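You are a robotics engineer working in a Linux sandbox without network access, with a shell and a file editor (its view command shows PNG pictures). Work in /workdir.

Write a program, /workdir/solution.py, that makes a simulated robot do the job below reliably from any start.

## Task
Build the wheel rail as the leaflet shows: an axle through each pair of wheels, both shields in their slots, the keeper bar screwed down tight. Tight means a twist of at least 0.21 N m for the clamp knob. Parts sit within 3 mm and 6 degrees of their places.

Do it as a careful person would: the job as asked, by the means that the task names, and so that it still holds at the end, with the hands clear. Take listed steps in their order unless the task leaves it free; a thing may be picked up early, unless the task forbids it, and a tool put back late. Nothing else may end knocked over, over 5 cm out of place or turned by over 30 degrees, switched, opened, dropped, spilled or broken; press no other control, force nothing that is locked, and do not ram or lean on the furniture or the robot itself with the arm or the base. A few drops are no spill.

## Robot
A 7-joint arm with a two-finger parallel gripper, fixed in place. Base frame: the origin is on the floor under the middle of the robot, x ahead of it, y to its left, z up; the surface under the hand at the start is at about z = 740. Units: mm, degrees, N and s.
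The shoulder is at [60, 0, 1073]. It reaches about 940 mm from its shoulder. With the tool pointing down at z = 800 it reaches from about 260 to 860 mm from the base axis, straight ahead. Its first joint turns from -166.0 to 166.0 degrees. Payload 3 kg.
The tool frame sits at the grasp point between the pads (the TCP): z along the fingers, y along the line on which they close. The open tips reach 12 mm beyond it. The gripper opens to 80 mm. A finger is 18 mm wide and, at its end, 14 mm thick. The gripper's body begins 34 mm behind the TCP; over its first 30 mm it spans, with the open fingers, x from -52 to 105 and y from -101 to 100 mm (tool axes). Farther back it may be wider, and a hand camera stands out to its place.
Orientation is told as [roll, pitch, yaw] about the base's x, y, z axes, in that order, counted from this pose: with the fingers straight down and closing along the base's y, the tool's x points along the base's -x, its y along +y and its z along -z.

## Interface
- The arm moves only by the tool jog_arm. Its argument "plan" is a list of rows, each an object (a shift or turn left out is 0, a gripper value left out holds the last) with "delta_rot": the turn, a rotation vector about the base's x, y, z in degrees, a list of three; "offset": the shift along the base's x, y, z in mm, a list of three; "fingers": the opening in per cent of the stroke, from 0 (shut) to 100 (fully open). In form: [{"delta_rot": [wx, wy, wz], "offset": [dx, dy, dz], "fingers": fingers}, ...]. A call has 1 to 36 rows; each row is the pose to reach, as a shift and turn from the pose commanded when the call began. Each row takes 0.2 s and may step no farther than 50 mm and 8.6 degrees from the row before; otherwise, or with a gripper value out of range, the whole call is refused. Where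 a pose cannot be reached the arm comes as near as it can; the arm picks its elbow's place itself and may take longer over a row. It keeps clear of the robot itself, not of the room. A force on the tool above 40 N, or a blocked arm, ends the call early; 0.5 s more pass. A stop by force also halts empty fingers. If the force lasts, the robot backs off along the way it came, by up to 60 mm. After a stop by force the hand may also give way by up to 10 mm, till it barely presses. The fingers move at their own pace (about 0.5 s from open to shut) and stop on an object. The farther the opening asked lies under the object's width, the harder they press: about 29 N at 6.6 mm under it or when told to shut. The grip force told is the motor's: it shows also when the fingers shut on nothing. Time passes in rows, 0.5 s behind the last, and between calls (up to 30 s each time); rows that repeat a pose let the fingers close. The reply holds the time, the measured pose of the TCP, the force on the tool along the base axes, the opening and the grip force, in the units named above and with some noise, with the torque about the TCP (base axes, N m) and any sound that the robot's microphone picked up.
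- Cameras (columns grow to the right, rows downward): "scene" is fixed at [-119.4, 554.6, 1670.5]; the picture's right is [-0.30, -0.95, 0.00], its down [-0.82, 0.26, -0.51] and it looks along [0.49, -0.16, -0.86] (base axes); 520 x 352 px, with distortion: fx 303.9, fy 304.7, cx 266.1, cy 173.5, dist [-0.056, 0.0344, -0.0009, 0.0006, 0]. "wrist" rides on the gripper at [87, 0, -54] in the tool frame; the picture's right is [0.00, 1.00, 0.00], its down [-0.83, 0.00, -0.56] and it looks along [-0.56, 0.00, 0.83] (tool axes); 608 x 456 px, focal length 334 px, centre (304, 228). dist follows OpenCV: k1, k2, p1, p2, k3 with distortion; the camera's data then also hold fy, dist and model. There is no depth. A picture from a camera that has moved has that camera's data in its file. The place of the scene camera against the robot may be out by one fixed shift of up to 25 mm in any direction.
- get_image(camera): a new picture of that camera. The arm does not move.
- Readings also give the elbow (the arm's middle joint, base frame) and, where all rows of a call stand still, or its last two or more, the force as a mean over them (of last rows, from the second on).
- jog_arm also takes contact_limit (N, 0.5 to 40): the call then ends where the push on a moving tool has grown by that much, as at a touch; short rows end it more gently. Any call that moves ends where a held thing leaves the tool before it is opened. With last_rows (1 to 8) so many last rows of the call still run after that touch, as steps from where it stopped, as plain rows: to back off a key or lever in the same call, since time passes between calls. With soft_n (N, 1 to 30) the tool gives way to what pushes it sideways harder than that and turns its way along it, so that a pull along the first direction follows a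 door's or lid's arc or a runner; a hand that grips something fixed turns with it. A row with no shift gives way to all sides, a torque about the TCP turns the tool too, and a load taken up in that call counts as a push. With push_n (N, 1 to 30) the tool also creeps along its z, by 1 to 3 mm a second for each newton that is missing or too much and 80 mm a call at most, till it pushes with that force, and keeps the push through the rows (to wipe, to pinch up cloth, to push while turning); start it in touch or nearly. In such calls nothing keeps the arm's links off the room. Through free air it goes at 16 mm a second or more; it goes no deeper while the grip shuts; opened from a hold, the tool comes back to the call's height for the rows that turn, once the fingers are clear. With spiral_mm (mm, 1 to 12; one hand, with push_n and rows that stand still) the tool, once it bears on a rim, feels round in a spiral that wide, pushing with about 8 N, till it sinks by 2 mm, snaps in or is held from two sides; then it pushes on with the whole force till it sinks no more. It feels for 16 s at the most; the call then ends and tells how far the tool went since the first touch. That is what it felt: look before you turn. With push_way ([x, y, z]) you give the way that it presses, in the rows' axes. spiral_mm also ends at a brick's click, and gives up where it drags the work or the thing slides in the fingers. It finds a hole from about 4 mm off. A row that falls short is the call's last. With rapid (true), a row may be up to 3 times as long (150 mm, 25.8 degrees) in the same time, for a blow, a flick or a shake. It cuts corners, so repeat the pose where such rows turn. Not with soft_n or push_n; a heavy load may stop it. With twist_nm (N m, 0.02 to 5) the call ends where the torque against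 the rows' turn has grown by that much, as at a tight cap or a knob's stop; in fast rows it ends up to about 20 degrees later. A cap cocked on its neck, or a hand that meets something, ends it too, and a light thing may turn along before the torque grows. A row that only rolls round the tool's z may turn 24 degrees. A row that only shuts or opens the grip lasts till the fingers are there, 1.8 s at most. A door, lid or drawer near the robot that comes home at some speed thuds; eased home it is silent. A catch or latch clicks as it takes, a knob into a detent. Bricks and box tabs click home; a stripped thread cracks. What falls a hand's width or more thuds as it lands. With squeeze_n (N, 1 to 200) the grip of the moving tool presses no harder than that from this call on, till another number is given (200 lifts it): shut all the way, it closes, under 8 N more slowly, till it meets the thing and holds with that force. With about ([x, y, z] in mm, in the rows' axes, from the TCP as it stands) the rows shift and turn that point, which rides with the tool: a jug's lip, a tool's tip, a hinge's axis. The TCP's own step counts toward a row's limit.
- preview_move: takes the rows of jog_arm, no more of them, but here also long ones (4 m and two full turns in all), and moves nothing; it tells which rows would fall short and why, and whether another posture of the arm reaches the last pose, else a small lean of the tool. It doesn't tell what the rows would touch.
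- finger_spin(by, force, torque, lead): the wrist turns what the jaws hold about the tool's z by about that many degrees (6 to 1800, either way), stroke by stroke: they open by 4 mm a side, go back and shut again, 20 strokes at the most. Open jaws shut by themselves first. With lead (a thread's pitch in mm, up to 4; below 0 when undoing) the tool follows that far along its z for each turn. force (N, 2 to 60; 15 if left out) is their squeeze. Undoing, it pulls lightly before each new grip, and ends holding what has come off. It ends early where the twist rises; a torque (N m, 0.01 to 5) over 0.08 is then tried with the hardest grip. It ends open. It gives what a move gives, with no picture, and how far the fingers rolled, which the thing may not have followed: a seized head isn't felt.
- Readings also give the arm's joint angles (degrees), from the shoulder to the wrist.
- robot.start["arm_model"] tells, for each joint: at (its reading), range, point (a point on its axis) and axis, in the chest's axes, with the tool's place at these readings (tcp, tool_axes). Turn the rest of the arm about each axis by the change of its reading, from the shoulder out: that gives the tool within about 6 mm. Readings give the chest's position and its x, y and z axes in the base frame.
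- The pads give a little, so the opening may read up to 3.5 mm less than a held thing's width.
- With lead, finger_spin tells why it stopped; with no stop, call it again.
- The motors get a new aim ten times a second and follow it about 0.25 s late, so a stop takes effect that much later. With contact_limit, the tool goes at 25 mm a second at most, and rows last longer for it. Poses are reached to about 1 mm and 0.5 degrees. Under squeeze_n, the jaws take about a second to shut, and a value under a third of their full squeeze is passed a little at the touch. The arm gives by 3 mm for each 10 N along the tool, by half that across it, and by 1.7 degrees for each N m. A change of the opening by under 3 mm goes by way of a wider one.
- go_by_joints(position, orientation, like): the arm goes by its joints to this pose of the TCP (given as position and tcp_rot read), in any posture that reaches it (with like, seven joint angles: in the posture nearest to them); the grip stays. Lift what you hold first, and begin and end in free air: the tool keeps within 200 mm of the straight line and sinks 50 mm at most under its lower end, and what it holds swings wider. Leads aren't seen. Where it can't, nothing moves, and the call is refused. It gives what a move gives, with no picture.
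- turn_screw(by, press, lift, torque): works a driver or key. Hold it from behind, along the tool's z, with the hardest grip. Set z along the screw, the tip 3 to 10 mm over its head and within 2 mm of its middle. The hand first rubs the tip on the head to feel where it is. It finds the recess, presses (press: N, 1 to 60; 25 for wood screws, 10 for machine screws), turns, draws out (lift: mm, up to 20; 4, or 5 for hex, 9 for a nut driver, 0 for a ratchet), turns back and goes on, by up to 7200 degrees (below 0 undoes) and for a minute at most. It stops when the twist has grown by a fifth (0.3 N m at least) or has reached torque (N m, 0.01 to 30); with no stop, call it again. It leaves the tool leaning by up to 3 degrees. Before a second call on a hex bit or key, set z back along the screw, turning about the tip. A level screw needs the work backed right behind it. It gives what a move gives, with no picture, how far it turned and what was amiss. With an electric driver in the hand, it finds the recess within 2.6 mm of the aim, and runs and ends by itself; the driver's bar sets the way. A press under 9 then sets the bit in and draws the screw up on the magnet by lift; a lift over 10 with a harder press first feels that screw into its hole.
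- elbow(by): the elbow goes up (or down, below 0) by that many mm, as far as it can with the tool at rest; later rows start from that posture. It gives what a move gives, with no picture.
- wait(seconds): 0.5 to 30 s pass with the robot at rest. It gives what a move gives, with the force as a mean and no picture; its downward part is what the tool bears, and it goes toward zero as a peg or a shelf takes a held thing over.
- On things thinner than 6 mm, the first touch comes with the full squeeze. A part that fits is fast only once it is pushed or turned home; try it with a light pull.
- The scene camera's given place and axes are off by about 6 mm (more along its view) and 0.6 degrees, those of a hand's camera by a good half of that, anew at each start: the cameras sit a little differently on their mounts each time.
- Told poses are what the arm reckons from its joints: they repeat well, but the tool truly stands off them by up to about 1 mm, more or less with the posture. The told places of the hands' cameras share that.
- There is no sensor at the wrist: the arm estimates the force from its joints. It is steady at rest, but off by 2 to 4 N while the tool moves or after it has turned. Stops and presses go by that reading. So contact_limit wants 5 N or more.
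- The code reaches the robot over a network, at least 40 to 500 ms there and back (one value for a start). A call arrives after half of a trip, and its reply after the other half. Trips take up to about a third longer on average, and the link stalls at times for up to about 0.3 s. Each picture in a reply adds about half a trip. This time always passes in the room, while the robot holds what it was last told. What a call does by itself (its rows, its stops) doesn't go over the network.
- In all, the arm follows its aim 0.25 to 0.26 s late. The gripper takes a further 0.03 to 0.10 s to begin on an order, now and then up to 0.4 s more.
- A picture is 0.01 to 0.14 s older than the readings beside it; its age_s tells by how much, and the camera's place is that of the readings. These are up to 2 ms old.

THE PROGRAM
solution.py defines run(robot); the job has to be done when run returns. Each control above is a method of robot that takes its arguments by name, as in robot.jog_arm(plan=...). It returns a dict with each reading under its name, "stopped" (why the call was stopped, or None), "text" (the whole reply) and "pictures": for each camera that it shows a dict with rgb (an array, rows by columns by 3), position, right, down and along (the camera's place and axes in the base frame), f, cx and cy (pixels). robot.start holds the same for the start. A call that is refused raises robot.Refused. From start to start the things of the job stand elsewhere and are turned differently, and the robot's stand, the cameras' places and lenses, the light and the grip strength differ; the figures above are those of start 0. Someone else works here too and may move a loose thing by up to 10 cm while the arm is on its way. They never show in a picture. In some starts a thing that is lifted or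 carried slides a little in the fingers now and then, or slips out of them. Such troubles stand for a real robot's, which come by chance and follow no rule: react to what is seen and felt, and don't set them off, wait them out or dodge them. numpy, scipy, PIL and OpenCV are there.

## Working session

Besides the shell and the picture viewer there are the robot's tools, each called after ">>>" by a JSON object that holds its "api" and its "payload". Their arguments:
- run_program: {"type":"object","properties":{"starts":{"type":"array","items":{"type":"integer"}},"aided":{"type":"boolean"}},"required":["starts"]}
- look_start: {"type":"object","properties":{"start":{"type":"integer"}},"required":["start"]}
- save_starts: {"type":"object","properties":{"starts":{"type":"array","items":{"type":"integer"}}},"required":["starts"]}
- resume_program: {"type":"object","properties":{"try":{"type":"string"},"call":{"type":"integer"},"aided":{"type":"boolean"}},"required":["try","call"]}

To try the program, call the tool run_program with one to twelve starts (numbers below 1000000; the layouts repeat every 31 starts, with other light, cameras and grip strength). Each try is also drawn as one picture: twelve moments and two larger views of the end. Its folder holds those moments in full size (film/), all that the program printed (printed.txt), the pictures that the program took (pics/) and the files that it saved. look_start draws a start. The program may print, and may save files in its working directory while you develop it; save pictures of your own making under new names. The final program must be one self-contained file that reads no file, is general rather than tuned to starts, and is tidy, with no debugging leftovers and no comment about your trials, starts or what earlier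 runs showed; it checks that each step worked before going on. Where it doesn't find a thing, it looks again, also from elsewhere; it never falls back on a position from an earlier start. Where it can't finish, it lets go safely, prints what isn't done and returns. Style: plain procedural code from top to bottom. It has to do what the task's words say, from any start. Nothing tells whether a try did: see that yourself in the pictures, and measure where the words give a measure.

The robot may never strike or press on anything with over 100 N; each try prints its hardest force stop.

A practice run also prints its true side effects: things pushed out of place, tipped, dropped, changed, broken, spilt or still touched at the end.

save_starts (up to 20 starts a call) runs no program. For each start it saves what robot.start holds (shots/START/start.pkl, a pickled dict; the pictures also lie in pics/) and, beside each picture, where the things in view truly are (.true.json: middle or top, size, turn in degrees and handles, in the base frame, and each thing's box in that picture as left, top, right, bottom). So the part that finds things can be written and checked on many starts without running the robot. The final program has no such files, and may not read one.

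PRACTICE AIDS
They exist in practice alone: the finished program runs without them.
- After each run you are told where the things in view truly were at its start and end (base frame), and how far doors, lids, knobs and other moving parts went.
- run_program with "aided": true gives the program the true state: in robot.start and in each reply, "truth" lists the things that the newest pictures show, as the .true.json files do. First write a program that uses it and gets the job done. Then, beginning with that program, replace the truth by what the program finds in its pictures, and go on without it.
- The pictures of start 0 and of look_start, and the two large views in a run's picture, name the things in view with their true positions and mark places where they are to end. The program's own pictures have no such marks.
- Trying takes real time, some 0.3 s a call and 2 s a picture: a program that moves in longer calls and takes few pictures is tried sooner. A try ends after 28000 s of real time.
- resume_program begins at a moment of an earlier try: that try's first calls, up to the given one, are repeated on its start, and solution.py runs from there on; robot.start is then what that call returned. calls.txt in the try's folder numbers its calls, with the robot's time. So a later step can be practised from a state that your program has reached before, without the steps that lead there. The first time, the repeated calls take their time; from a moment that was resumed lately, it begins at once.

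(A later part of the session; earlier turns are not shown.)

```bash
cd /workdir && cat src/c_motion.py src/d_find.py
```

```text
# ---------------------------------------------------------------- where the hand can be

DOWN = np.diag([-1.0, 1.0, -1.0, 1.0])
SHOULDER = np.array([60.0, 0.0, 1073.0])
UPPER_ARM, FOREARM = 326.6, 392.8
WRIST_RANGE = (-105, 195)
CARRY_Z = 882
BOARD_TOPS = {'frame': 12, 'wheel tray': 8, 'axle board': 8.3, 'shield tray': 5.2}


class Trouble(Exception):
    """A step did not go as it should."""


class Blocked(Trouble):
    """A part cannot be had for now."""


def tool_pose(radius, bearing, z, roll, lean_x, lean_y):
    """The tool's pose from its place, roll and lean, counted round the shoulder."""
    upright = pose(radius, 0, z, roll) @ DOWN
    return pose(*SHOULDER[:2], yaw=bearing) @ moved(upright, 0, (lean_x, lean_y, 0))


def tool_numbers(tool):
    """The reverse of tool_pose."""
    bearing = heading(tool[:3, 3] - SHOULDER)
    local = inv(pose(*SHOULDER[:2], yaw=bearing)) @ tool @ DOWN
    axis = np.cross(UP, local[:3, 2])
    lean = axis / (norm(axis) + 1e-12) * np.degrees(np.arctan2(norm(axis), local[2, 2]))
    middle = np.mean(WRIST_RANGE)
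    roll = middle + wrap(heading(turn(-lean) @ local[:3, 0]) - middle)
    return np.array([local[0, 3], bearing, local[2, 3], roll, lean[0], lean[1]])


def distance_out(place):
    return norm((place[:3, 3] - SHOULDER)[:2])


def within_reach(tool):
    """Whether the arm's length and its last two joints allow the pose, with the elbow up."""
    axis = tool[:3, 2]
    last_joint = tool[:3, 3] - 207 * axis - SHOULDER
    across = last_joint - last_joint @ axis * axis
    wrist = last_joint - 88 * across / norm(across)
    stretch, out = norm(wrist), norm(wrist[:2])
    if not (218 < stretch < 714 and norm(last_joint[:2]) > 230):
        return False
    at_wrist = np.degrees(np.arccos((FOREARM ** 2 + stretch ** 2 - UPPER_ARM ** 2) / (2 * FOREARM * stretch)))
    forearm = pose(yaw=heading(wrist), pitch=at_wrist + 12 - heading((out, wrist[2])))[:3, 0]
    bend = heading((forearm @ axis, forearm @ across / norm(across)))
    return bend > -25 and WRIST_RANGE[0] < tool_numbers(tool)[3] < WRIST_RANGE[1]


def held():
    return [thing for thing in THINGS if thing['on'] is TOOL]


def too_near(body, other, margin):
    for (shape, place), (other_shape, other_place) in ((body, other), (other, body)):
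        points = apply(inv(other_place) @ place, shape['edges'][:, 0])
        points = points[((points > other_shape['low'] - margin) & (points < other_shape['high'] + margin)).all(axis=1)]
        if len(points) and depth_outside(other_shape, points).min() < margin:
            return True
    return False


def bounds(body):
    shape, place = body
    corners = apply(place, grid(*zip(shape['low'], shape['high'])))
    return corners.min(axis=0), corners.max(axis=0)


def lowest_point(movers):
    return min(apply(place, shape['edges'][:, 0])[:, 2].min() for shape, place in movers)


def all_clear(movers, without, margin):
    """Whether the bodies keep the margin from all known things but those left out."""
    boxes = [bounds(mover) for mover in movers]
    for body in bodies(without=without):
        low, high = bounds(body)
        for mover, (mover_low, mover_high) in zip(movers, boxes):
            if (mover_low < high + margin).all() and (low < mover_high + margin).all():
                if too_near(mover, body, margin):
                    return False
    return True


def floor_under(place):
    """The height of the bench, or of the board on it, under the place."""
    spot = np.array([[*place[:2, 3], STATE['bench'] + 1]])
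    return STATE['bench'] + max([0] + [top for kind, top in BOARD_TOPS.items() if known(the(kind))
                                       and depth_outside(SHAPES[kind], apply(inv(where(the(kind))), spot)) < 0])


def over_bench(tool, margin=15):
    """Whether the hand and the wrist keep inside the bench's ends, where a wall may stand."""
    local = inv(STATE['bench middle']) @ tool
    hand = abs(apply(local, SHAPES['hand']['edges'][:, 0])[:, 0]).max()
    wrist = abs(apply(local, (0, 0, -230))[0]) + 115
    return max(hand, wrist) + margin < STATE['bench length'] / 2


def hand_fits(tool, opening, without=(), margin=0.3):
    hand = finger_bodies(tool, opening) + [(SHAPES['hand'], tool)]
    return (within_reach(tool) and over_bench(tool) and lowest_point(hand) > STATE['bench']
            and all_clear(hand, held() + list(without), margin))


# ---------------------------------------------------------------- moving

def note(reply):
    roll, pitch, yaw = reply['tcp_rot']
    TOOL['pose'] = pose(*reply['position'], yaw, pitch, roll) @ DOWN
    STATE['reply'], STATE['opening'] = reply, reply['opening']


def follow(path, openings=None, **options):
    """Runs through the poses, one a row. Returns False where a touch that was asked for ends it."""
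    openings = openings or [None] * len(path)
    for first in range(0, len(path), 36):
        rows = []
        for goal, opening in zip(path[first:first + 36], openings[first:]):
            rows.append({'offset': (goal - STATE['aim'])[:3, 3].tolist(),
                         'delta_rot': turn_between(STATE['aim'], goal).tolist()})
            if opening is not None:
                rows[-1]['fingers'] = min(100.0, opening / 0.8)
        note(STATE['robot'].jog_arm(plan=rows, **options))
        stopped = STATE['reply']['stopped']
        if stopped and 'left the tool' in stopped:
            note(STATE['robot'].wait(seconds=0.5))
            STATE['aim'] = TOOL['pose']
            if not held():
                return follow(path[first:], openings[first:], **options)
        reached = TOOL['pose']
        miss, miss_turn = (reached - goal)[:3, 3], turn_between(goal, reached)
        trace(len(rows), options, miss, miss_turn)  #DEV
        astray = norm(miss) > 6 or norm(miss_turn) > 4
        drift = 0 if 'contact_limit' in options else 0.3
        STATE['aim'] = reached if stopped or astray and drift else moved(goal, drift * miss, drift * miss_turn)
        for part in held():
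            if STATE['opening'] < part['width'] / 3:
                set_place(part, where(part), None)
                lose(part)
                raise Trouble(f"the {part['kind']} has slipped out of the fingers")
        if stopped or astray:
            if 'contact_limit' in options:
                return False
            STATE['mishaps'] += 1
            raise Blocked(f"a move fell short ({stopped or 'out of reach'})")
    return True


def line(start, goal, step):
    shift, rotation = (goal - start)[:3, 3], turn_between(start, goal)
    count = int(max(norm(shift) / step, norm(rotation) / 7.5)) + 1
    return [moved(start, shift * k / count, rotation * k / count) for k in range(1, count + 1)]


def move(goal, step=30):
    follow(line(STATE['aim'], goal, step) + [goal])


def feel(goal, force=7, step=4):
    """Goes slowly to the goal. Returns False where the tool meets something first."""
    return follow(line(STATE['aim'], goal, step), contact_limit=force)


def set_fingers(opening, **options):
    follow([STATE['aim']] * 2, [opening] * 2, **options)


def raised(tool, z=CARRY_Z):
    return moved(tool, UP * max(0, z - tool[2, 3]))


def straighten_arm():
    """Brings the elbow back over the arm where it has wandered aside."""
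    if abs(STATE['reply']['joint angles'][2]) > 40:
        move(raised(STATE['aim'], 950))
        reply, (_, bearing, _, roll, _, _) = STATE['reply'], tool_numbers(TOOL['pose'])
        note(STATE['robot'].go_by_joints(position=reply['position'], orientation=reply['tcp_rot'],
                                         like=[bearing, 0, 0, 130, 0, 40, -roll]))
        STATE['aim'] = TOOL['pose']
        log('straightened', reply['joint angles'], STATE['reply']['joint angles'])  #DEV


def arc(start, end, drawn_in):
    """Poses a row apart on a way round the shoulder, drawn in by so much at its middle."""
    a, b = tool_numbers(start), tool_numbers(end)
    wound = -STATE['reply']['joint angles'][6]
    a[3] = wound + wrap(a[3] - wound)
    count = int(max(abs(b - a)[3] / 16, drawn_in / 20)) + 1
    while True:
        way = [tool_pose(*(a + (b - a) * t - [drawn_in * np.sin(np.pi * t), 0, 0, 0, 0, 0]))
               for t in np.linspace(0, 1, count + 1)]
        longest = max(max(norm((q - p)[:3, 3]) / 45, norm(turn_between(p, q)) / 8) for p, q in zip(way, way[1:]))
        if longest < 1:
            return way
        count = int(count * longest) + 1


def travel(goal, opening=None):
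    """Goes up, round the shoulder and down to the goal, drawing in to pass what stands in the way."""
    if not held() and STATE['reply']['grip_force'] > 5 and STATE['opening'] > 2:
        set_fingers(STATE['opening'] + 6)
    straighten_arm()
    start, end = raised(STATE['aim']), raised(goal)
    ways = []
    for drawn_in in (0, 60, 130, 220):
        way = arc(start, end, drawn_in)
        ways.append((sum(not hand_fits(step, 80, margin=10) for step in way[2:-2]) / len(way), way))
        if not ways[-1][0]:
            break
    way = min(ways, key=lambda choice: choice[0])[1]
    log('    . ways', np.array([w[0] for w in ways])) if ways[0][0] else 0  #DEV
    path = line(STATE['aim'], start, 30) + way[1:] + line(end, goal, 30) + [goal]
    rising = len(line(STATE['aim'], start, 30))
    follow(path, [None] * rising + [None if held() else opening] * (len(path) - rising))


def approach(goal, opening):
    """Goes straight to a goal close by, else from above."""
    close_by = norm((goal - STATE['aim'])[:3, 3]) < 45 and norm(turn_between(STATE['aim'], goal)) < 45
    if close_by and STATE['reply']['grip_force'] < 5:
        move(goal)
    else:
        travel(moved(goal, UP * 22), opening)
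        if not feel(goal, 9):
            raise Trouble('the fingers met something on the way down')


def snap():
    picture = STATE['robot'].get_image(camera='wrist')['pictures']['wrist']
    tool = TOOL['pose'].copy()
    tool[:3, :3] = camera_axes(picture) @ STATE['told mount'][:3, :3].T
    keep(tool)  #DEV
    return make_view(picture, tool, STATE['opening'])


def camera_axes(picture):
    return Rotation.from_matrix(np.array([picture['right'], picture['down'], picture['along']]).T).as_matrix()


def viewpoints(place, across, height):
    """The tool's poses for a picture of the place that the arm can take, those from straight above first."""
    bearing = heading(place[:3, 3] - SHOULDER)
    for aside, (pitch, back) in product((0, 20, -20, 35, -35), (
            (26, 0), (26, -60), (15, 50), (0, 120), (-15, 200), (26, 90), (35, -110), (0, 220), (-15, 300))):
        eye = pose(*place[:2, 3], STATE['bench'], bearing, roll=aside) @ pose(-back, 0, height, across, pitch) @ DOWN
        tool = eye @ pose(*-STATE['mount'][:3, 3])
        if hand_fits(tool, 80, margin=8):
            yield tool


def look_from(tool):
    if tool is None:
        raise Blocked('a place to look at is out of reach')
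    travel(tool, 80)
    return snap()


def look_down_on(thing, height=255):
    """A picture from above, with a long thing's length across it."""
    place = where(thing)
    across = wrap(heading(place[:3, 0]) + 90 - heading(place[:3, 3] - SHOULDER), 180)
    return look_from(next(viewpoints(place, across * (thing['kind'] in ('frame', 'shield', 'keeper')), height), None))


def look_around(place):
    """Pictures of the place from three points that lie well out of line, and else as near to it as may be."""
    def merit(tools):
        eyes = np.array([(tool @ STATE['mount'] - place)[:3, 3] * [1, 1, 0] for tool in tools])
        sides = eyes - np.roll(eyes, 1, axis=0)
        out_of_line = norm(np.cross(sides[0], sides[1])) / norm(sides, axis=1).max()
        return min(out_of_line, 105) - norm(eyes) / 6

    tools = list(viewpoints(place, 0, 270))
    tools = max(combinations(tools, 3), key=merit, default=tools)
    return [look_from(tool) for tool in sorted(tools, key=lambda tool: tool_numbers(tool)[1])]

# ---------------------------------------------------------------- finding everything

# Stops from which to look over the bench: distance, bearing and sideways lean.
SURVEYS = (((450, 0, 0), (630, -32, -12), (630, -12, 0), (630, 12, 0), (630, 34, 12)),
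           ((640, 55, 8), (660, 28, 0), (560, 0, 0), (660, -25, 0), (560, -42, -10), (430, -40, -8), (430, 50, 8)))
OUT_OF_SIGHT = pose(z=5000)
YAW_SPANS = {'axle board': 360, 'shield tray': 360, 'knob': 1}
RACKS = {'wheel': ('wheel tray', [pose(*slot) for slot in WHEEL_SLOTS]),
         'axle': ('axle board', [pose(*slot, yaw=90) for slot in AXLE_SLOTS]),
         'shield': ('shield tray', [pose(*slot) for slot in SHIELD_SLOTS]),
         'keeper': ('shield tray', [pose(0, 65, 5.2)]),
         'knob': ('shield tray', [pose(x, 55, 5.2) for x in (-140, 0, 140)])}
# Changes of pose that leave most of a part's outline where it was.
LOOK_ALIKES = {'knob': [pose(yaw=20), pose(yaw=-20)], 'axle': [pose(x) for x in (3, -3, 6, -6)],
               'shield': [pose(x) for x in (6, -6, 12, -12, 18, -18, 24, -24)]}
# How far a part may be from its seat, along the seat's axes, and yet be in it or on its way in.
PLAY = {'wheel': (4, 5, 4), 'axle': (60, 3, 3), 'shield': (3, 3, 3), 'keeper': (3, 3, 3), 'knob': (3, 3, 8)}


def begin(robot):
    THINGS.clear()
    note(robot.start)
    wrist, scene = (robot.start['pictures'][name] for name in ('wrist', 'scene'))
    eye = pose(*wrist['position'])
    eye[:3, :3] = camera_axes(wrist)
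    mount = inv(TOOL['pose']) @ eye
    spot = np.add(scene['position'], np.multiply(scene['along'], (BENCH_Z - scene['position'][2]) / scene['along'][2]))
    STATE.update({'robot': robot, 'aim': TOOL['pose'], 'told mount': mount, 'mount': mount,
                  'bench': BENCH_Z, 'bench middle': pose(*spot), 'bench length': np.inf,
                  'bearing': heading(spot - SHOULDER), 'mishaps': 0})


def survey(stops):
    views = []
    for radius, bearing, lean in stops:
        tool = tool_pose(radius, STATE['bearing'] + bearing, 1100, 0, lean, 20)
        if over_bench(tool):
            travel(tool, 80)
            views.append(snap())
            views[-1]['fingers'] += bodies(held())
    return views


def marks_of(thing):
    """The thing's own marks, and some on top of each part that it bears."""
    marks = list(SHAPES[thing['kind']]['marks'])
    for part in THINGS:
        if part['on'] is thing and not part['lost']:
            for colour, points in SHAPES[part['kind']]['marks']:
                top = points[points[:, 2] > points[:, 2].max() - 2]
                marks.append((colour, apply(part['pose'], top[::len(top) // 10 + 1]) - 3 * UP))
    return [(colour, np.c_[points[:, :2], 4 * np.round(points[:, 2] / 4)]) for colour, points in marks]


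def locate(thing, views):
    """Looks for a lost thing in the views, where it was last seen and wherever its colours show."""
    kind = thing['kind']
    alike = tuple(BOARD_TOPS) if kind == 'leaflet' else ('leaflet', kind)
    yaws = STATE['bearing'] - 180 + np.arange(0, YAW_SPANS.get(kind, 180), 3)
    height = -SHAPES[kind]['low'][2]
    guesses, fits = [thing['pose']], []
    for score, place in likely_places(marks_of(thing), views, bodies(things(*alike)), STATE['bench'] + height, yaws):
        if score > 0.5:
            if kind in GRIPS:
                place[2, 3] = floor_under(place) + height
            guesses.append(place)
    thing['lost'] = False
    for thing['pose'] in guesses:
        share = fit(thing, views, level(8, 30 if kind == 'knob' else 4))
        colour = colour_share(thing, views)
        if share > 0.3 and colour > 0.5:
            fits.append((share + colour, thing['pose']))
        log('locate', kind, share, colour, where(thing))  #DEV
    thing.update({'lost': not fits, 'least share': 0.3})
    thing['pose'] = max(fits, key=lambda result: result[0], default=(0, guesses[0]))[1]


def righted(kind, place):
    """Of the poses in which a part fills the same room, the most upright one."""
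    up = place[2, :3]
    if kind == 'wheel':
        return place @ pose(pitch=heading(up[[2, 0]]))
    if kind == 'axle':
        return place @ pose(roll=-heading(up[[2, 1]]))
    return place @ pose(roll=180) if kind == 'shield' and up[2] < 0 else place


def any_way(kind, shift):
    """The spread for a part that may lie in any way: so much at each of its ends."""
    half = (SHAPES[kind]['high'] - SHAPES[kind]['low']) / 2
    return np.r_[[shift] * 3, np.degrees(shift / np.sqrt(half @ half - half ** 2)).clip(0, 15)]


def free_slots(part):
    """The slots of the part's rack that no other part takes up, the nearest first."""
    rack, slots = RACKS[part['kind']]
    others = [inv(where(the(rack))) @ where(other) for other in things(part['kind'])
              if other is not part and known(other)]
    slots = [slot for slot in slots if all(norm((other - slot)[:3, 3]) > 25 for other in others)]
    return sorted(slots, key=lambda slot: distance_out(where(the(rack)) @ slot))


def can_rest(part):
    """Whether the part, where it is taken to be, neither floats nor sticks in something."""
    body = bodies([part])
    gap = lowest_point(body) - STATE['bench']
    return gap > -3 and all_clear(body, [part], -2.5) and (gap < 4 or not all_clear(body, [part], 4))


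def sits_in(part, seat, play=3.0):
    """Whether the part's ends and top are within the play of where the seat would have them."""
    size = SHAPES[part['kind']]['high'] * [part['kind'] != 'knob', 0, 1]
    points = grid(both(size[0]), 0, (0, size[2]))
    return any((abs(apply(inv(way) @ where(part), points) - points) < play).all() for way in ways_round(seat))


def locate_fallen(part, views, seats):
    """Looks for a part that may lie in any way, or in one of the seats. Returns whether two views show it."""
    kind, last = part['kind'], where(part)
    part['lost'] = True
    guesses = [place for score, place in likely_poses(kind, views) if score > 0.35]
    if kind == 'knob':
        middles = [pose(*apply(place, (0, 0, 14))) for place in guesses[:1]]
        guesses += [middle @ pose(roll=roll) @ pose(z=-14) for middle in middles for roll in (0, 180)]
        guesses = [place @ pose(yaw=yaw) for place in guesses for yaw in (0, 20, 40)]
    guesses += [pose(*place[:2, 3], floor_under(place) - SHAPES[kind]['low'][2], heading(place[:3, 0]))
                for place in guesses[:2]]
    part.update({'lost': False, 'on': None})
    fits = []
    for part['pose'] in guesses + seats + [last]:
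        for spread in (any_way(kind, 5), (20, 0.1, 0.1, 0.01, 0.01, 0.01), any_way(kind, 2)):
            share = fit(part, views, spread, part['pose'][:3, :3])
        part['pose'] = righted(kind, part['pose'])
        score = share * np.sqrt(colour_share(part, views))
        shown = sorted(len(visible_edges(part, view)[0]) for view in views)[-2]
        seated = any(sits_in(part, seat, PLAY[kind]) for seat in seats)
        if score > 0.45 and shown > 15 and (seated or can_rest(part)):
            fits.append((score, part['pose']))
        log('fallen', kind, share, colour_share(part, views), shown, seated or can_rest(part), part['pose'])  #DEV
    part.update({'pose': max(fits, key=lambda result: result[0], default=(0, last))[1], 'lost': not fits})
    return known(part)


def seek_near(part, place, seats):
    """Looks round the place for a lost part. Returns the views."""
    rack = the(RACKS[part['kind']][0])
    views = look_around(place)
    for board in filter(known, things(*BOARD_TOPS)):
        if sum(len(visible_edges(board, view)[0]) for view in views) > 500:
            measure(board, views, level(5, 2))
    slots = free_slots(part)
    seats = seats + [where(rack) @ slot for slot in slots]
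    if len(views) > 1 and locate_fallen(part, views, seats) and norm((where(part) - place)[:2, 3]) > 60:
        views += look_around(where(part))
        locate_fallen(part, views, seats)
    for slot in slots:
        if known(part) and sits_in(part, where(rack) @ slot, (12, 3, 3)):
            along = (inv(where(rack) @ slot) @ where(part))[0, 3]
            part.update({'on': rack, 'pose': slot @ pose(x=along), 'fallen': False})
    return views


def seek(part, seats):
    """Looks for a part that has fallen or been moved: round its last place, then all over the bench.
    Returns the views that show it."""
    kind, views, tried = part['kind'], [], []
    lose(part)
    for stops in ((), (), SURVEYS[0], (), (), SURVEYS[1], (), (), ()):
        views += survey(stops)
        for score, place in likely_poses(kind, views, tried) if views else [(1, where(part))]:
            if score > 0.25 and 200 < distance_out(place) < 920:
                tried.append(place)
                close = seek_near(part, place, seats)
                if known(part):
                    log('sought', kind, part['fallen'], where(part))  #DEV
                    return close
                views += close
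                break
    raise Blocked(f'the {kind} is nowhere to be seen')


def find(needed, views=()):
    """Finds lost things that stand upright, looking from more and more places till the needed ones are known."""
    views, standing = list(views), [thing for thing in THINGS if not thing['on'] and not thing['fallen']]
    for stops in SURVEYS[bool(views):] + ((),):
        for thing in standing:
            if thing['lost'] and views:
                locate(thing, views)
        missing = [thing['kind'] for thing in needed if not known(thing)]
        if not missing:
            return views
        for thing in standing:
            thing['lost'] |= not views
        views += survey(stops)
    raise Trouble(f'the {missing[0]} is nowhere to be seen')


def map_bench(views):
    """Notes the bench's ends, and bare spots on it: their x and y, and the room round them."""
    wood = np.uint8(plan_map(views, [uncovered(view, []) for view in views], 'wood', BENCH_Z) > 0.45)
    cells = grid(CELL_XS, CELL_YS, 0).reshape(*wood.shape, 3)
    top = cells[cv2.morphologyEx(wood, cv2.MORPH_OPEN, np.ones((9, 9))) > 0]
    middle, (length, width), yaw = cv2.minAreaRect(np.float32(top[:, :2]))
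    STATE['bench middle'] = pose(*middle, yaw=yaw + 90 * (width > length))
    STATE['bench length'] = max(length, width)
    room = CELL * cv2.distanceTransform(wood, cv2.DIST_L2, 3)
    STATE['bare spots'] = np.dstack([cells[..., :2], room])[::7, ::7][room[::7, ::7] > 30]
    log('bench', STATE['bench middle'], STATE['bench length'], len(STATE['bare spots']))  #DEV


def place_camera(views):
    """Measures the camera's place on the hand by the open fingers' dark pads, which stay put in all views."""
    views = [dict(view, tool=np.eye(4), fingers=[]) for view in views]
    pads, axes = {'kind': 'open pads', 'pose': np.eye(4), 'on': None}, STATE['mount'][:3, :3]
    steps = [norm(cv2.morphologyEx(view['tones'], cv2.MORPH_GRADIENT, np.ones((3, 3))), axis=2) for view in views]
    steady = np.log(np.percentile(steps, 25, axis=0) + 5)
    light = np.log(np.median([view['rgb'].mean(axis=2) for view in views], axis=0) + 8)
    shifts = grid(np.arange(-13, 13, 0.5), np.arange(-13, 13, 0.5), np.arange(-18, 18)) @ axes.T

    def mean_at(image, points):
        return np.mean([map_coordinates(image, project(views[0], shifts + point)[0].T[::-1], order=0, mode='nearest')
                        for point in points], axis=0)

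    metal, rubber = (grid(8.8, np.outer(SIDES, ys).ravel(), (-5, -1, 3, 8)) for ys in ((50.3, 53), (45.5, 48.3)))
    scores = mean_at(steady, visible_edges(pads, views[0])[0][::2]) + mean_at(light, metal) - mean_at(light, rubber)
    pads['pose'] = pose(*shifts[scores.argmax()])
    log('blobs', inv(STATE['told mount']) @ inv(pads['pose']) @ STATE['mount'])  #DEV
    for spread in (1.5, 0.8):
        share = fit(pads, views, np.array([0.5, 0.5, 1, 0.001, 0.001, 0.4]) * spread, axes)
        STATE['mount'], pads['pose'] = inv(pads['pose']) @ STATE['mount'], np.eye(4)
        log('pads', share, inv(STATE['told mount']) @ STATE['mount'])  #DEV
    if share < 0.25:
        raise Trouble('the camera does not show the fingers')


def aim_camera():
    """Measures the frame from several sides, and with it how the camera is turned on the hand."""
    frame = the('frame')
    views = [look_down_on(frame, 275)]
    fit(frame, views, level(8, 2))
    for x, y, z, yaw, pitch in ((-70, -20, 135, 25, 0), (90, -30, 120, 90, -15), (60, 0, 135, 180, 0)):
        tool = where(frame) @ pose(x, y, z, yaw, pitch) @ DOWN
        if hand_fits(tool, 80, margin=5):
            travel(tool)
            views.append(snap())
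    for scale in (1, 0.4):
        share = fit(frame, views, level(3 * scale, scale, 2 * scale, 0.03),
                    mount_spread=np.array([0.2, 0.2, 0.2, 1, 1, 1]) * scale)
        log('calibrate', share, where(frame), inv(STATE['told mount']) @ STATE['mount'])  #DEV
    if share < 0.35:
        raise Trouble('the frame does not show where it was seen')
    STATE['bench'] = where(frame)[2, 3]


def find_everything():
    for kind in ('frame', 'wheel tray', 'axle board', 'shield tray', 'leaflet', 'keeper', 'knob', 'knob'):
        add_thing(kind, OUT_OF_SIGHT)
    for kind in ('wheel', 'axle', 'shield'):
        for slot in RACKS[kind][1]:
            add_thing(kind, slot, the(RACKS[kind][0]))
    views = survey(SURVEYS[0])
    balance_colours(views)
    place_camera(views)
    map_bench(views)
    views = find(things(*BOARD_TOPS), views)
    aim_camera()
    for thing in THINGS:
        if known(thing) and not thing['on'] and thing['kind'] != 'frame':
            thing['pose'][2, 3] += STATE['bench'] - BENCH_Z
            loose = thing['kind'] in GRIPS
            share = fit(thing, views, level(8, 30 if thing['kind'] == 'knob' else 2, 7 if loose else 0.01))
            log(thing['kind'], share, where(thing))  #DEV


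def look_alikes(thing):
    return [thing['pose'] @ change for change in [pose()] + LOOK_ALIKES.get(thing['kind'], [])]


def measure(thing, views, spread):
    """Measures the thing anew; where it doesn't show, it counts as lost."""
    before = where(thing)
    share = best_fit(thing, look_alikes(thing), views, spread, before[:3, :3])
    log('measure', thing['kind'], share, colour_share(thing, views), inv(before) @ where(thing))  #DEV
    if share < thing['least share'] or colour_share(thing, views) < 0.3:
        set_place(thing, before, thing['on'])
        lose(thing)
        raise Trouble(f"the {thing['kind']} is not where it should be")
    thing['least share'] = np.clip(0.62 * share, 0.3, 0.45) if thing['kind'] in BOARD_TOPS else 0.3
```

```bash
cd /workdir && sed -n 1,300p src/e_work.py
```

```text
# ---------------------------------------------------------------- taking and setting down

LEANS = (0, 10, -10, 18, -18, 25, -25, 32, -32)
ROCKS = (0, 2, -2, 4, -4, 8, -8, 13, -13, 19, -19)
KNOB_GRIP_Z = 22
# For each part: the width between the fingers, the tool's pose on it, and how unwelcome that grip is.
# From RELAY on, the part cannot be built in with the grip, only stood up within easy reach;
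# from LAY on, it can only be laid down there.
RELAY, LAY = 1000, 2000
GRIPS = {
    'wheel': [(20, pose(z=21), 0)]
    + [(55.5, pose(yaw=90, pitch=lean) @ pose(z=3), RELAY + 2 * abs(lean - 3)) for lean in LEANS + (-40, 55)]
    + [(55.5, pose(yaw=90, pitch=lean) @ pose(z=z), LAY + z) for lean in range(63, 120, 9) for z in (3, 11)],
    'axle': [(7.3, pose(x, pitch=lean), (RELAY + abs(x)) * bool(x or lean))
             for lean in LEANS[:5] for x in (0, 14, -14)],
    'shield': [(3.5, pose(z=20), 0), (3.5, pose(z=27), 100)]
    + [(46, pose(x, roll=90) @ pose(z=z), LAY + z + abs(x)) for x in range(-132, 133, 22) for z in (3, 9)],
    'keeper': [(16, pose(z=35), 0), (16, pose(z=42), 200), (21, pose(z=30, roll=39) @ pose(z=5), RELAY)]
    + [(16, pose(x, 0, 30, roll=90) @ pose(z=z), LAY + z + abs(x)) for x in range(-75, 76, 25) for z in (3, 11)],
    'knob': [(25, pose(z=17, pitch=lean) @ pose(z=KNOB_GRIP_Z - 17), 0) for lean in LEANS]
    + [(25, pose(side * short, 0, KNOB_GRIP_Z, pitch=side * 36), short) for short in (8, 13) for side in SIDES]
    + [(25, pose(z=17, pitch=55) @ pose(z=5), RELAY), (25, pose(z=17, pitch=145) @ pose(z=5), LAY)],
}
# How the hand may swing with a grip, and how unwelcome that is: about a round part's axis, or so that
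# the part rocks into line.
SWINGS = {
    'wheel': [(pose(pitch=spin), 0) for spin in (8, -8, *range(0, 360, 15))],
    'axle': [(pose(yaw=skew, roll=lean), (RELAY + abs(skew)) * bool(skew))
             for skew in (0, 25, -25, 45, -45, 62, -62) for lean in LEANS],
    'shield': [(pose(roll=rock), 10 * abs(rock)) for rock in ROCKS[:5]]
    + [(pose(roll=flip) @ pose(z=23 - 7.4 / np.cos(np.radians(rock)), roll=rock) @ pose(z=-15.6), 200 + 2 * rock)
       for rock in (0, 12, 24, 36, 45, 52, 58, 64) for flip in (0, 180)],
    'keeper': [(pose(z=25, roll=rock) @ pose(z=-25), 10 * abs(rock)) for rock in ROCKS],
    'knob': [(pose(z=17 + abs(rock) / 9, yaw=yaw, roll=rock) @ pose(z=-17), 10 * np.hypot(yaw, rock))
             for rock in (0, 7, -7, 13, -13, 19, -19) for yaw in (0, 15, -15)],
}
PERCHES = {'shield': pose(z=28.9, roll=90), 'keeper': pose(z=30.1, roll=90) @ pose(z=-30)}


def ways_round(place, step=180):
    return [place @ pose(yaw=yaw) for yaw in range(0, 360, step)]


def lean_of(tool):
    return tilt(tool @ DOWN)


def best_grip(part, lying, most=np.inf):
    """The handiest grip on the part, as it lies, that the arm reaches and the hand has room for; else None."""
    kind, choices = part['kind'], []
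    ways = ways_round(lying, 60 if kind == 'knob' else 180)
    for (width, on_part, dislike), (swing, effort), way in product(GRIPS[kind], SWINGS[kind], ways):
        tool = way @ swing @ on_part @ DOWN
        if dislike < most and lean_of(tool) < 53:
            roll = wrap(heading(-tool[:3, 0]) - heading(tool[:3, 3] - SHOULDER) - 50)
            choices.append((dislike + effort + lean_of(tool) + abs(roll) / 50, width, tool, way @ swing))
    floor = floor_under(lying)
    for cost, width, tool, place in sorted(choices, key=lambda choice: choice[0]):
        x, y, z = apply(inv(tool) @ lying, SHAPES[kind]['edges'][:, 0]).T
        span = np.max(2 * abs(y) - 3, where=(abs(x) < 9) & (z < 12), initial=width)
        for opening in (span + 14, span + 7) if within_reach(tool) else ():
            lift = max(0, floor + 0.8 - lowest_point(finger_bodies(tool, opening)))
            low = moved(tool, UP * lift)
            above = low @ pose(z=-42 if width > 50 else -22)
            if lift < 10 and all(hand_fits(step, opening, [part])
                                 for step in [low, above] + line(above, raised(above), 40)):
                return {'tool': low, 'above': above, 'place': place, 'width': width, 'opening': opening,
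                        'final': cost < RELAY and not (kind == 'axle' and part['fallen'])}
    return None


def plan_grip(part):
    grip = best_grip(part, where(part))
    if grip is None:
        raise Blocked(f"the hand cannot get at the {part['kind']}")
    return grip


def measure_lying(part, views):
    """Measures a part that is to be taken, and first the rack that it lies in."""
    spread = {'knob': (8, 8, 8, 1, 1, 12), 'keeper': (8, 8, 6, 2, 2, 1.5)}.get(part['kind'], level(4, 2, 0.3))
    if part['on']:
        measure(part['on'], views, level(6, 2))
    elif len(views) == 1:
        spread = level(8, spread[5], 6 * (part['kind'] == 'keeper') + 0.01)
    measure(part, views, any_way(part['kind'], 4) if part['fallen'] else spread)


def take(part, views):
    """Measures the part and grips it. Returns whether the grip will do to build it in."""
    kind = part['kind']
    if kind in ('shield', 'keeper', 'knob'):
        views = views + [look_down_on(part)]
        measure_lying(part, views)
    grip = plan_grip(part)
    travel(raised(grip['above']), 80 if kind == 'axle' else grip['opening'])
    measure_lying(part, views + [snap()])
    grip = plan_grip(part)
    if norm(turn_between(STATE['aim'], grip['above'])) > 7:
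        travel(raised(grip['above']))
    path = line(STATE['aim'], grip['above'], 30) + [grip['above']]
    follow(path, [grip['opening']] * len(path))
    if not feel(grip['tool'], 9) and height_over(grip['tool']) > 2:
        move(grip['above'])
        lose(part)
        raise Trouble(f'the fingers met something on the way to the {kind}')
    off = apply(inv(TOOL['pose']), grip['tool'][:3, 3])
    if grip['width'] > 50:
        set_fingers(0, squeeze_n=7)
    set_fingers(0, squeeze_n=200)
    if grip['opening'] > grip['width'] + 16:
        log('    . jammed', STATE['opening'])  #DEV
        move(moved(STATE['aim'], UP * 32), 3)
    log('gripped', kind, STATE['opening'], off, tool_numbers(grip['tool']), grip['final'])  #DEV
    if abs(STATE['opening'] - grip['width']) > 2:
        set_fingers(grip['opening'])
        lose(part)
        raise Trouble(f'the fingers did not get the {kind}')
    part.update({'on': TOOL, 'pose': pose(off[0], 0, off[2]) @ inv(grip['tool']) @ grip['place'],
                 'width': STATE['opening'], 'fallen': False})
    if kind == 'axle':
        best_fit(part, look_alikes(part), [snap()], (2, 0.6, 0.3, 0.001, 0.3, 0.3), TOOL['pose'][:3, :3])
        log('axle at', part['pose'])  #DEV
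    move(moved(STATE['aim'], UP * 20), 10)
    return grip['final']


def holding(part, place):
    """The tool's pose with which the held part is at that place."""
    return place @ inv(part['pose'])


def best_way_round(part, place, roll):
    """Of the two equal poses at a place, the one that suits the wrist best; None if there is no room."""
    if not all_clear([(SHAPES[part['kind']], place)], [thing for thing in THINGS if not thing['fallen']], 0):
        return None
    places = [p for p in ways_round(place) if hand_fits(moved(holding(part, p), UP * 4), part['width'] + 5)]
    return min(places, key=lambda p: abs(tool_numbers(holding(part, p))[3] - roll), default=None)


def measure_held(part, view):
    """Measures how the part sits in the fingers, where it may have slid."""
    spread = {'wheel': (4, 0.5, 3, 0.3, 3, 0.3) if part['width'] > 50 else (6, 0.5, 4, 0.3, 0.001, 0.3),
              'axle': (0.1, 0.5, 1.5, 0.001, 2, 0.3), 'keeper': (0.01, 0.5, 3, 0.1, 3, 0.2),
              'shield': (0.01, 0.5, 2, 0.1, 6, 0.2), 'knob': (0.05, 0.3, 2, 0.1, 0.1, 0.5)}[part['kind']]
    axes = where(part if part['kind'] == 'knob' else TOOL)[:3, :3]
    gripped = part['pose']
    slid = [moved(gripped, -slide * TOOL['pose'][2, :3]) for slide in (0, 3, 6, 9, 12)]
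    share = best_fit(part, slid, [view], spread, axes)
    log('held', part['kind'], share, (part['pose'] - gripped)[:3, 3], turn_between(gripped, part['pose']))  #DEV
    if share < 0.25:
        part['pose'] = gripped
    return share >= 0.25


def bring_over(part, support, seat, roll=90):
    """Carries the part over a seat, measures it and the support, and returns the tool's goal."""
    place = best_way_round(part, where(support) @ seat, roll)
    if place is None:
        raise Trouble(f"the hand has no room to put the {part['kind']} in")
    seat = inv(where(support)) @ place
    travel(raised(holding(part, place)))
    view = snap()
    if part['kind'] != 'shield' and not measure_held(part, view) and support is the('frame'):
        raise Trouble(f"the {part['kind']} sits askew in the fingers")
    measure(support, [view], level(5, 2))
    return holding(part, where(support) @ seat)


def height_over(goal):
    return (TOOL['pose'] - goal)[2, 3]


def feel_for_rim(goal, rim):
    """Rests the held shield beside its slots, which levels it in the fingers, and returns the
    height over the goal at which it does rest there."""
    beside = goal @ pose(y=5 * np.sign((goal - where(the('frame')))[:3, 3] @ goal[:3, 1]))
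    move(moved(beside, UP * (rim + 14)))
    if feel(moved(beside, UP * (rim - 12)), step=2):
        raise Trouble('the shield does not meet the posts')
    log('rim', height_over(goal) - rim)  #DEV
    rim = height_over(goal)
    move(moved(beside, UP * (rim + 3)))
    return rim


def lower_into(goal, rim, depth, stirs=(0, 1.2, 2, 3)):
    """Lowers the held part to the tool's goal, through an opening whose rim it meets so far above that.
    Before each try it circles by that try's stir, under a light push. Returns whether it got in so deep."""
    move(moved(goal, UP * (rim + 3)))
    log('entry', inv(goal) @ TOOL['pose'])  #DEV
    for radius in stirs:
        if radius:
            top = min(height_over(goal) + 1.5, rim)
            follow([moved(goal, radius * min(1, 0.4 + 1.3 * t, 6 - 6 * t) * turn(UP * 1800 * t)[:, 0]
                          + UP * (top - 3.8 * t)) for t in np.linspace(0, 1, 31)], contact_limit=14)
        feel(moved(goal, -UP), step=2 if rim < 25 else 3)
        log('lowered', radius, height_over(goal))  #DEV
        if height_over(goal) < max(rim - depth, 1.5):
            return True
    return False


def let_go(part, on, room=5):
    set_place(part, where(part), on)
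    follow([raised(STATE['aim'], TOOL['pose'][2, 3])] * 3, [None, None, part['width'] + room])


def set_in_rack(part):
    """Puts the held part into the nearest free slot of its rack. Returns whether one took it."""
    kind, roll = part['kind'], tool_numbers(TOOL['pose'])[3]
    rack = the(RACKS[kind][0])
    places = [(slot, best_way_round(part, where(rack) @ slot, roll)) for slot in free_slots(part)]
    for slot in [slot for slot, place in places if place is not None and lean_of(holding(part, place)) < 42][:2]:
        goal = bring_over(part, rack, slot, roll)
        rim = feel_for_rim(goal, 16) if kind == 'shield' else 9 if kind == 'wheel' else 5
        for aside in np.outer((0, 0.9, -0.9, 1.8, -1.8, 0.4, -0.4), (where(rack) @ slot)[:3, 1]):
            if lower_into(moved(goal, aside), rim, {'wheel': 6, 'shield': 12}.get(kind, 2), [0]):
                let_go(part, rack, 10)
                part['pose'] = slot
                return True
    return False


def resting_places(part):
    """Free places for the held part: standing or lying on the bench. A long part lies across the rails
    of the axle board instead, where the hand has room to take it from aside."""
    kind, board, bare = part['kind'], the('axle board'), STATE['bare spots']
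    shape, lies = SHAPES[kind], [pose(), pose(roll=90), pose(pitch=90)]
    if kind in PERCHES:
        lies = lies[:1]
        for x, y, yaw in product((0, 44, -44), (0, 20, -20), both(90)):
            place = where(board) @ pose(x, y, yaw=yaw) @ PERCHES[kind]
            if all_clear([(shape, place)], [part, board], 5):
                yield place
    spots = [pose(x, y) for x, y, _ in bare[np.argsort(
        norm(bare[:, :2] - TOOL['pose'][:2, 3], axis=1) / 20 - bare[:, 2].clip(0, 90))]]
    spots = [spot for spot in spots if 380 < distance_out(spot) < 780 and over_bench(spot @ DOWN, 70)]
    for lie, spot, yaw in product(lies, spots[:80], range(0, 360, 20)):
        place = spot @ pose(z=STATE['bench'] - lowest_point([(shape, lie)]), yaw=yaw) @ lie
        ends = apply(place, grid(np.linspace(-1, 1, 7) * shape['high'][0], 0, 0))
        room = (bare[:, 2] - norm(ends[:, None, :2] - bare[:, :2], axis=2)).max(axis=1).min()
        lean = min(lean_of(holding(part, way)) for way in ways_round(place))
        if room > 20 and lean < 60 and all_clear([(shape, place)], [part], 25):
            yield place


def set_aside(part):
    """Sets the held part where it can be had with a better grip. Returns whether there was such a place."""
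    for place in resting_places(part):
        place = best_way_round(part, place, tool_numbers(TOOL['pose'])[3])
        if place is not None and best_grip(part, place, LAY):
            break
    else:
        return False
    travel(raised(holding(part, place)))
    measure_held(part, snap())
    goal = holding(part, place)
    move(moved(goal, UP * 30))
    for force in (8, 12):
        if height_over(goal) > 1.5:
            feel(moved(goal, -UP * 4), force, 3)
            log('bench', force, height_over(goal))  #DEV
    let_go(part, None, 10)
    lose(part)
    return True


def set_down(part):
    if not (set_in_rack(part) or set_aside(part)):
        raise Trouble(f"there is no place to set the {part['kind']} down")


def plan_drag(part):
    """Where to press on the part, and the shift after which it can be gripped."""
    lying, shape = where(part), SHAPES[part['kind']]
    points = apply(lying, shape['edges'][:, 0])
    top = pose(*points.mean(axis=0)[:2], points[:, 2].max() + 13, heading(lying[:3, 0]))
    presses = [top @ pose(x * shape['high'][0], y, yaw=yaw) @ DOWN
               for x, y, yaw in product((0, 0.5, -0.5), (0, 7, -7), range(0, 360, 30))]
    presses = [tool for tool in presses if hand_fits(moved(tool, -UP * 2), 0, [part])]
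    for margin, distance, way in product((-0.5, -2.5), (45, 80, 115, 150), ways_round(where(the('frame')), 15)):
        shifts = np.linspace(0, 1, distance // 15)[1:, None] * distance * way[:3, 0]
        if presses and all_clear([(shape, moved(lying, shift)) for shift in shifts], [part], margin):
            if all(best_grip(part, moved(lying, shift)) for shift in shifts[-2:]):
                for tool in presses:
                    if all(hand_fits(moved(tool, shift - UP * 2), 0, [part]) for shift in shifts):
                        return tool, shifts[-1]
    raise Blocked(f"the hand cannot get at the {part['kind']}")


def drag_free(part):
    """Drags a part that is hemmed in out into the open, under the shut fingers."""
    tool, shift = plan_drag(part)
    log('dragging', tool, shift)  #DEV
    approach(moved(tool, UP * 3), 0)
    lose(part)
    if not feel(moved(tool, -UP * 14), step=2):
        move(moved(STATE['aim'], -UP * 1.2))
```

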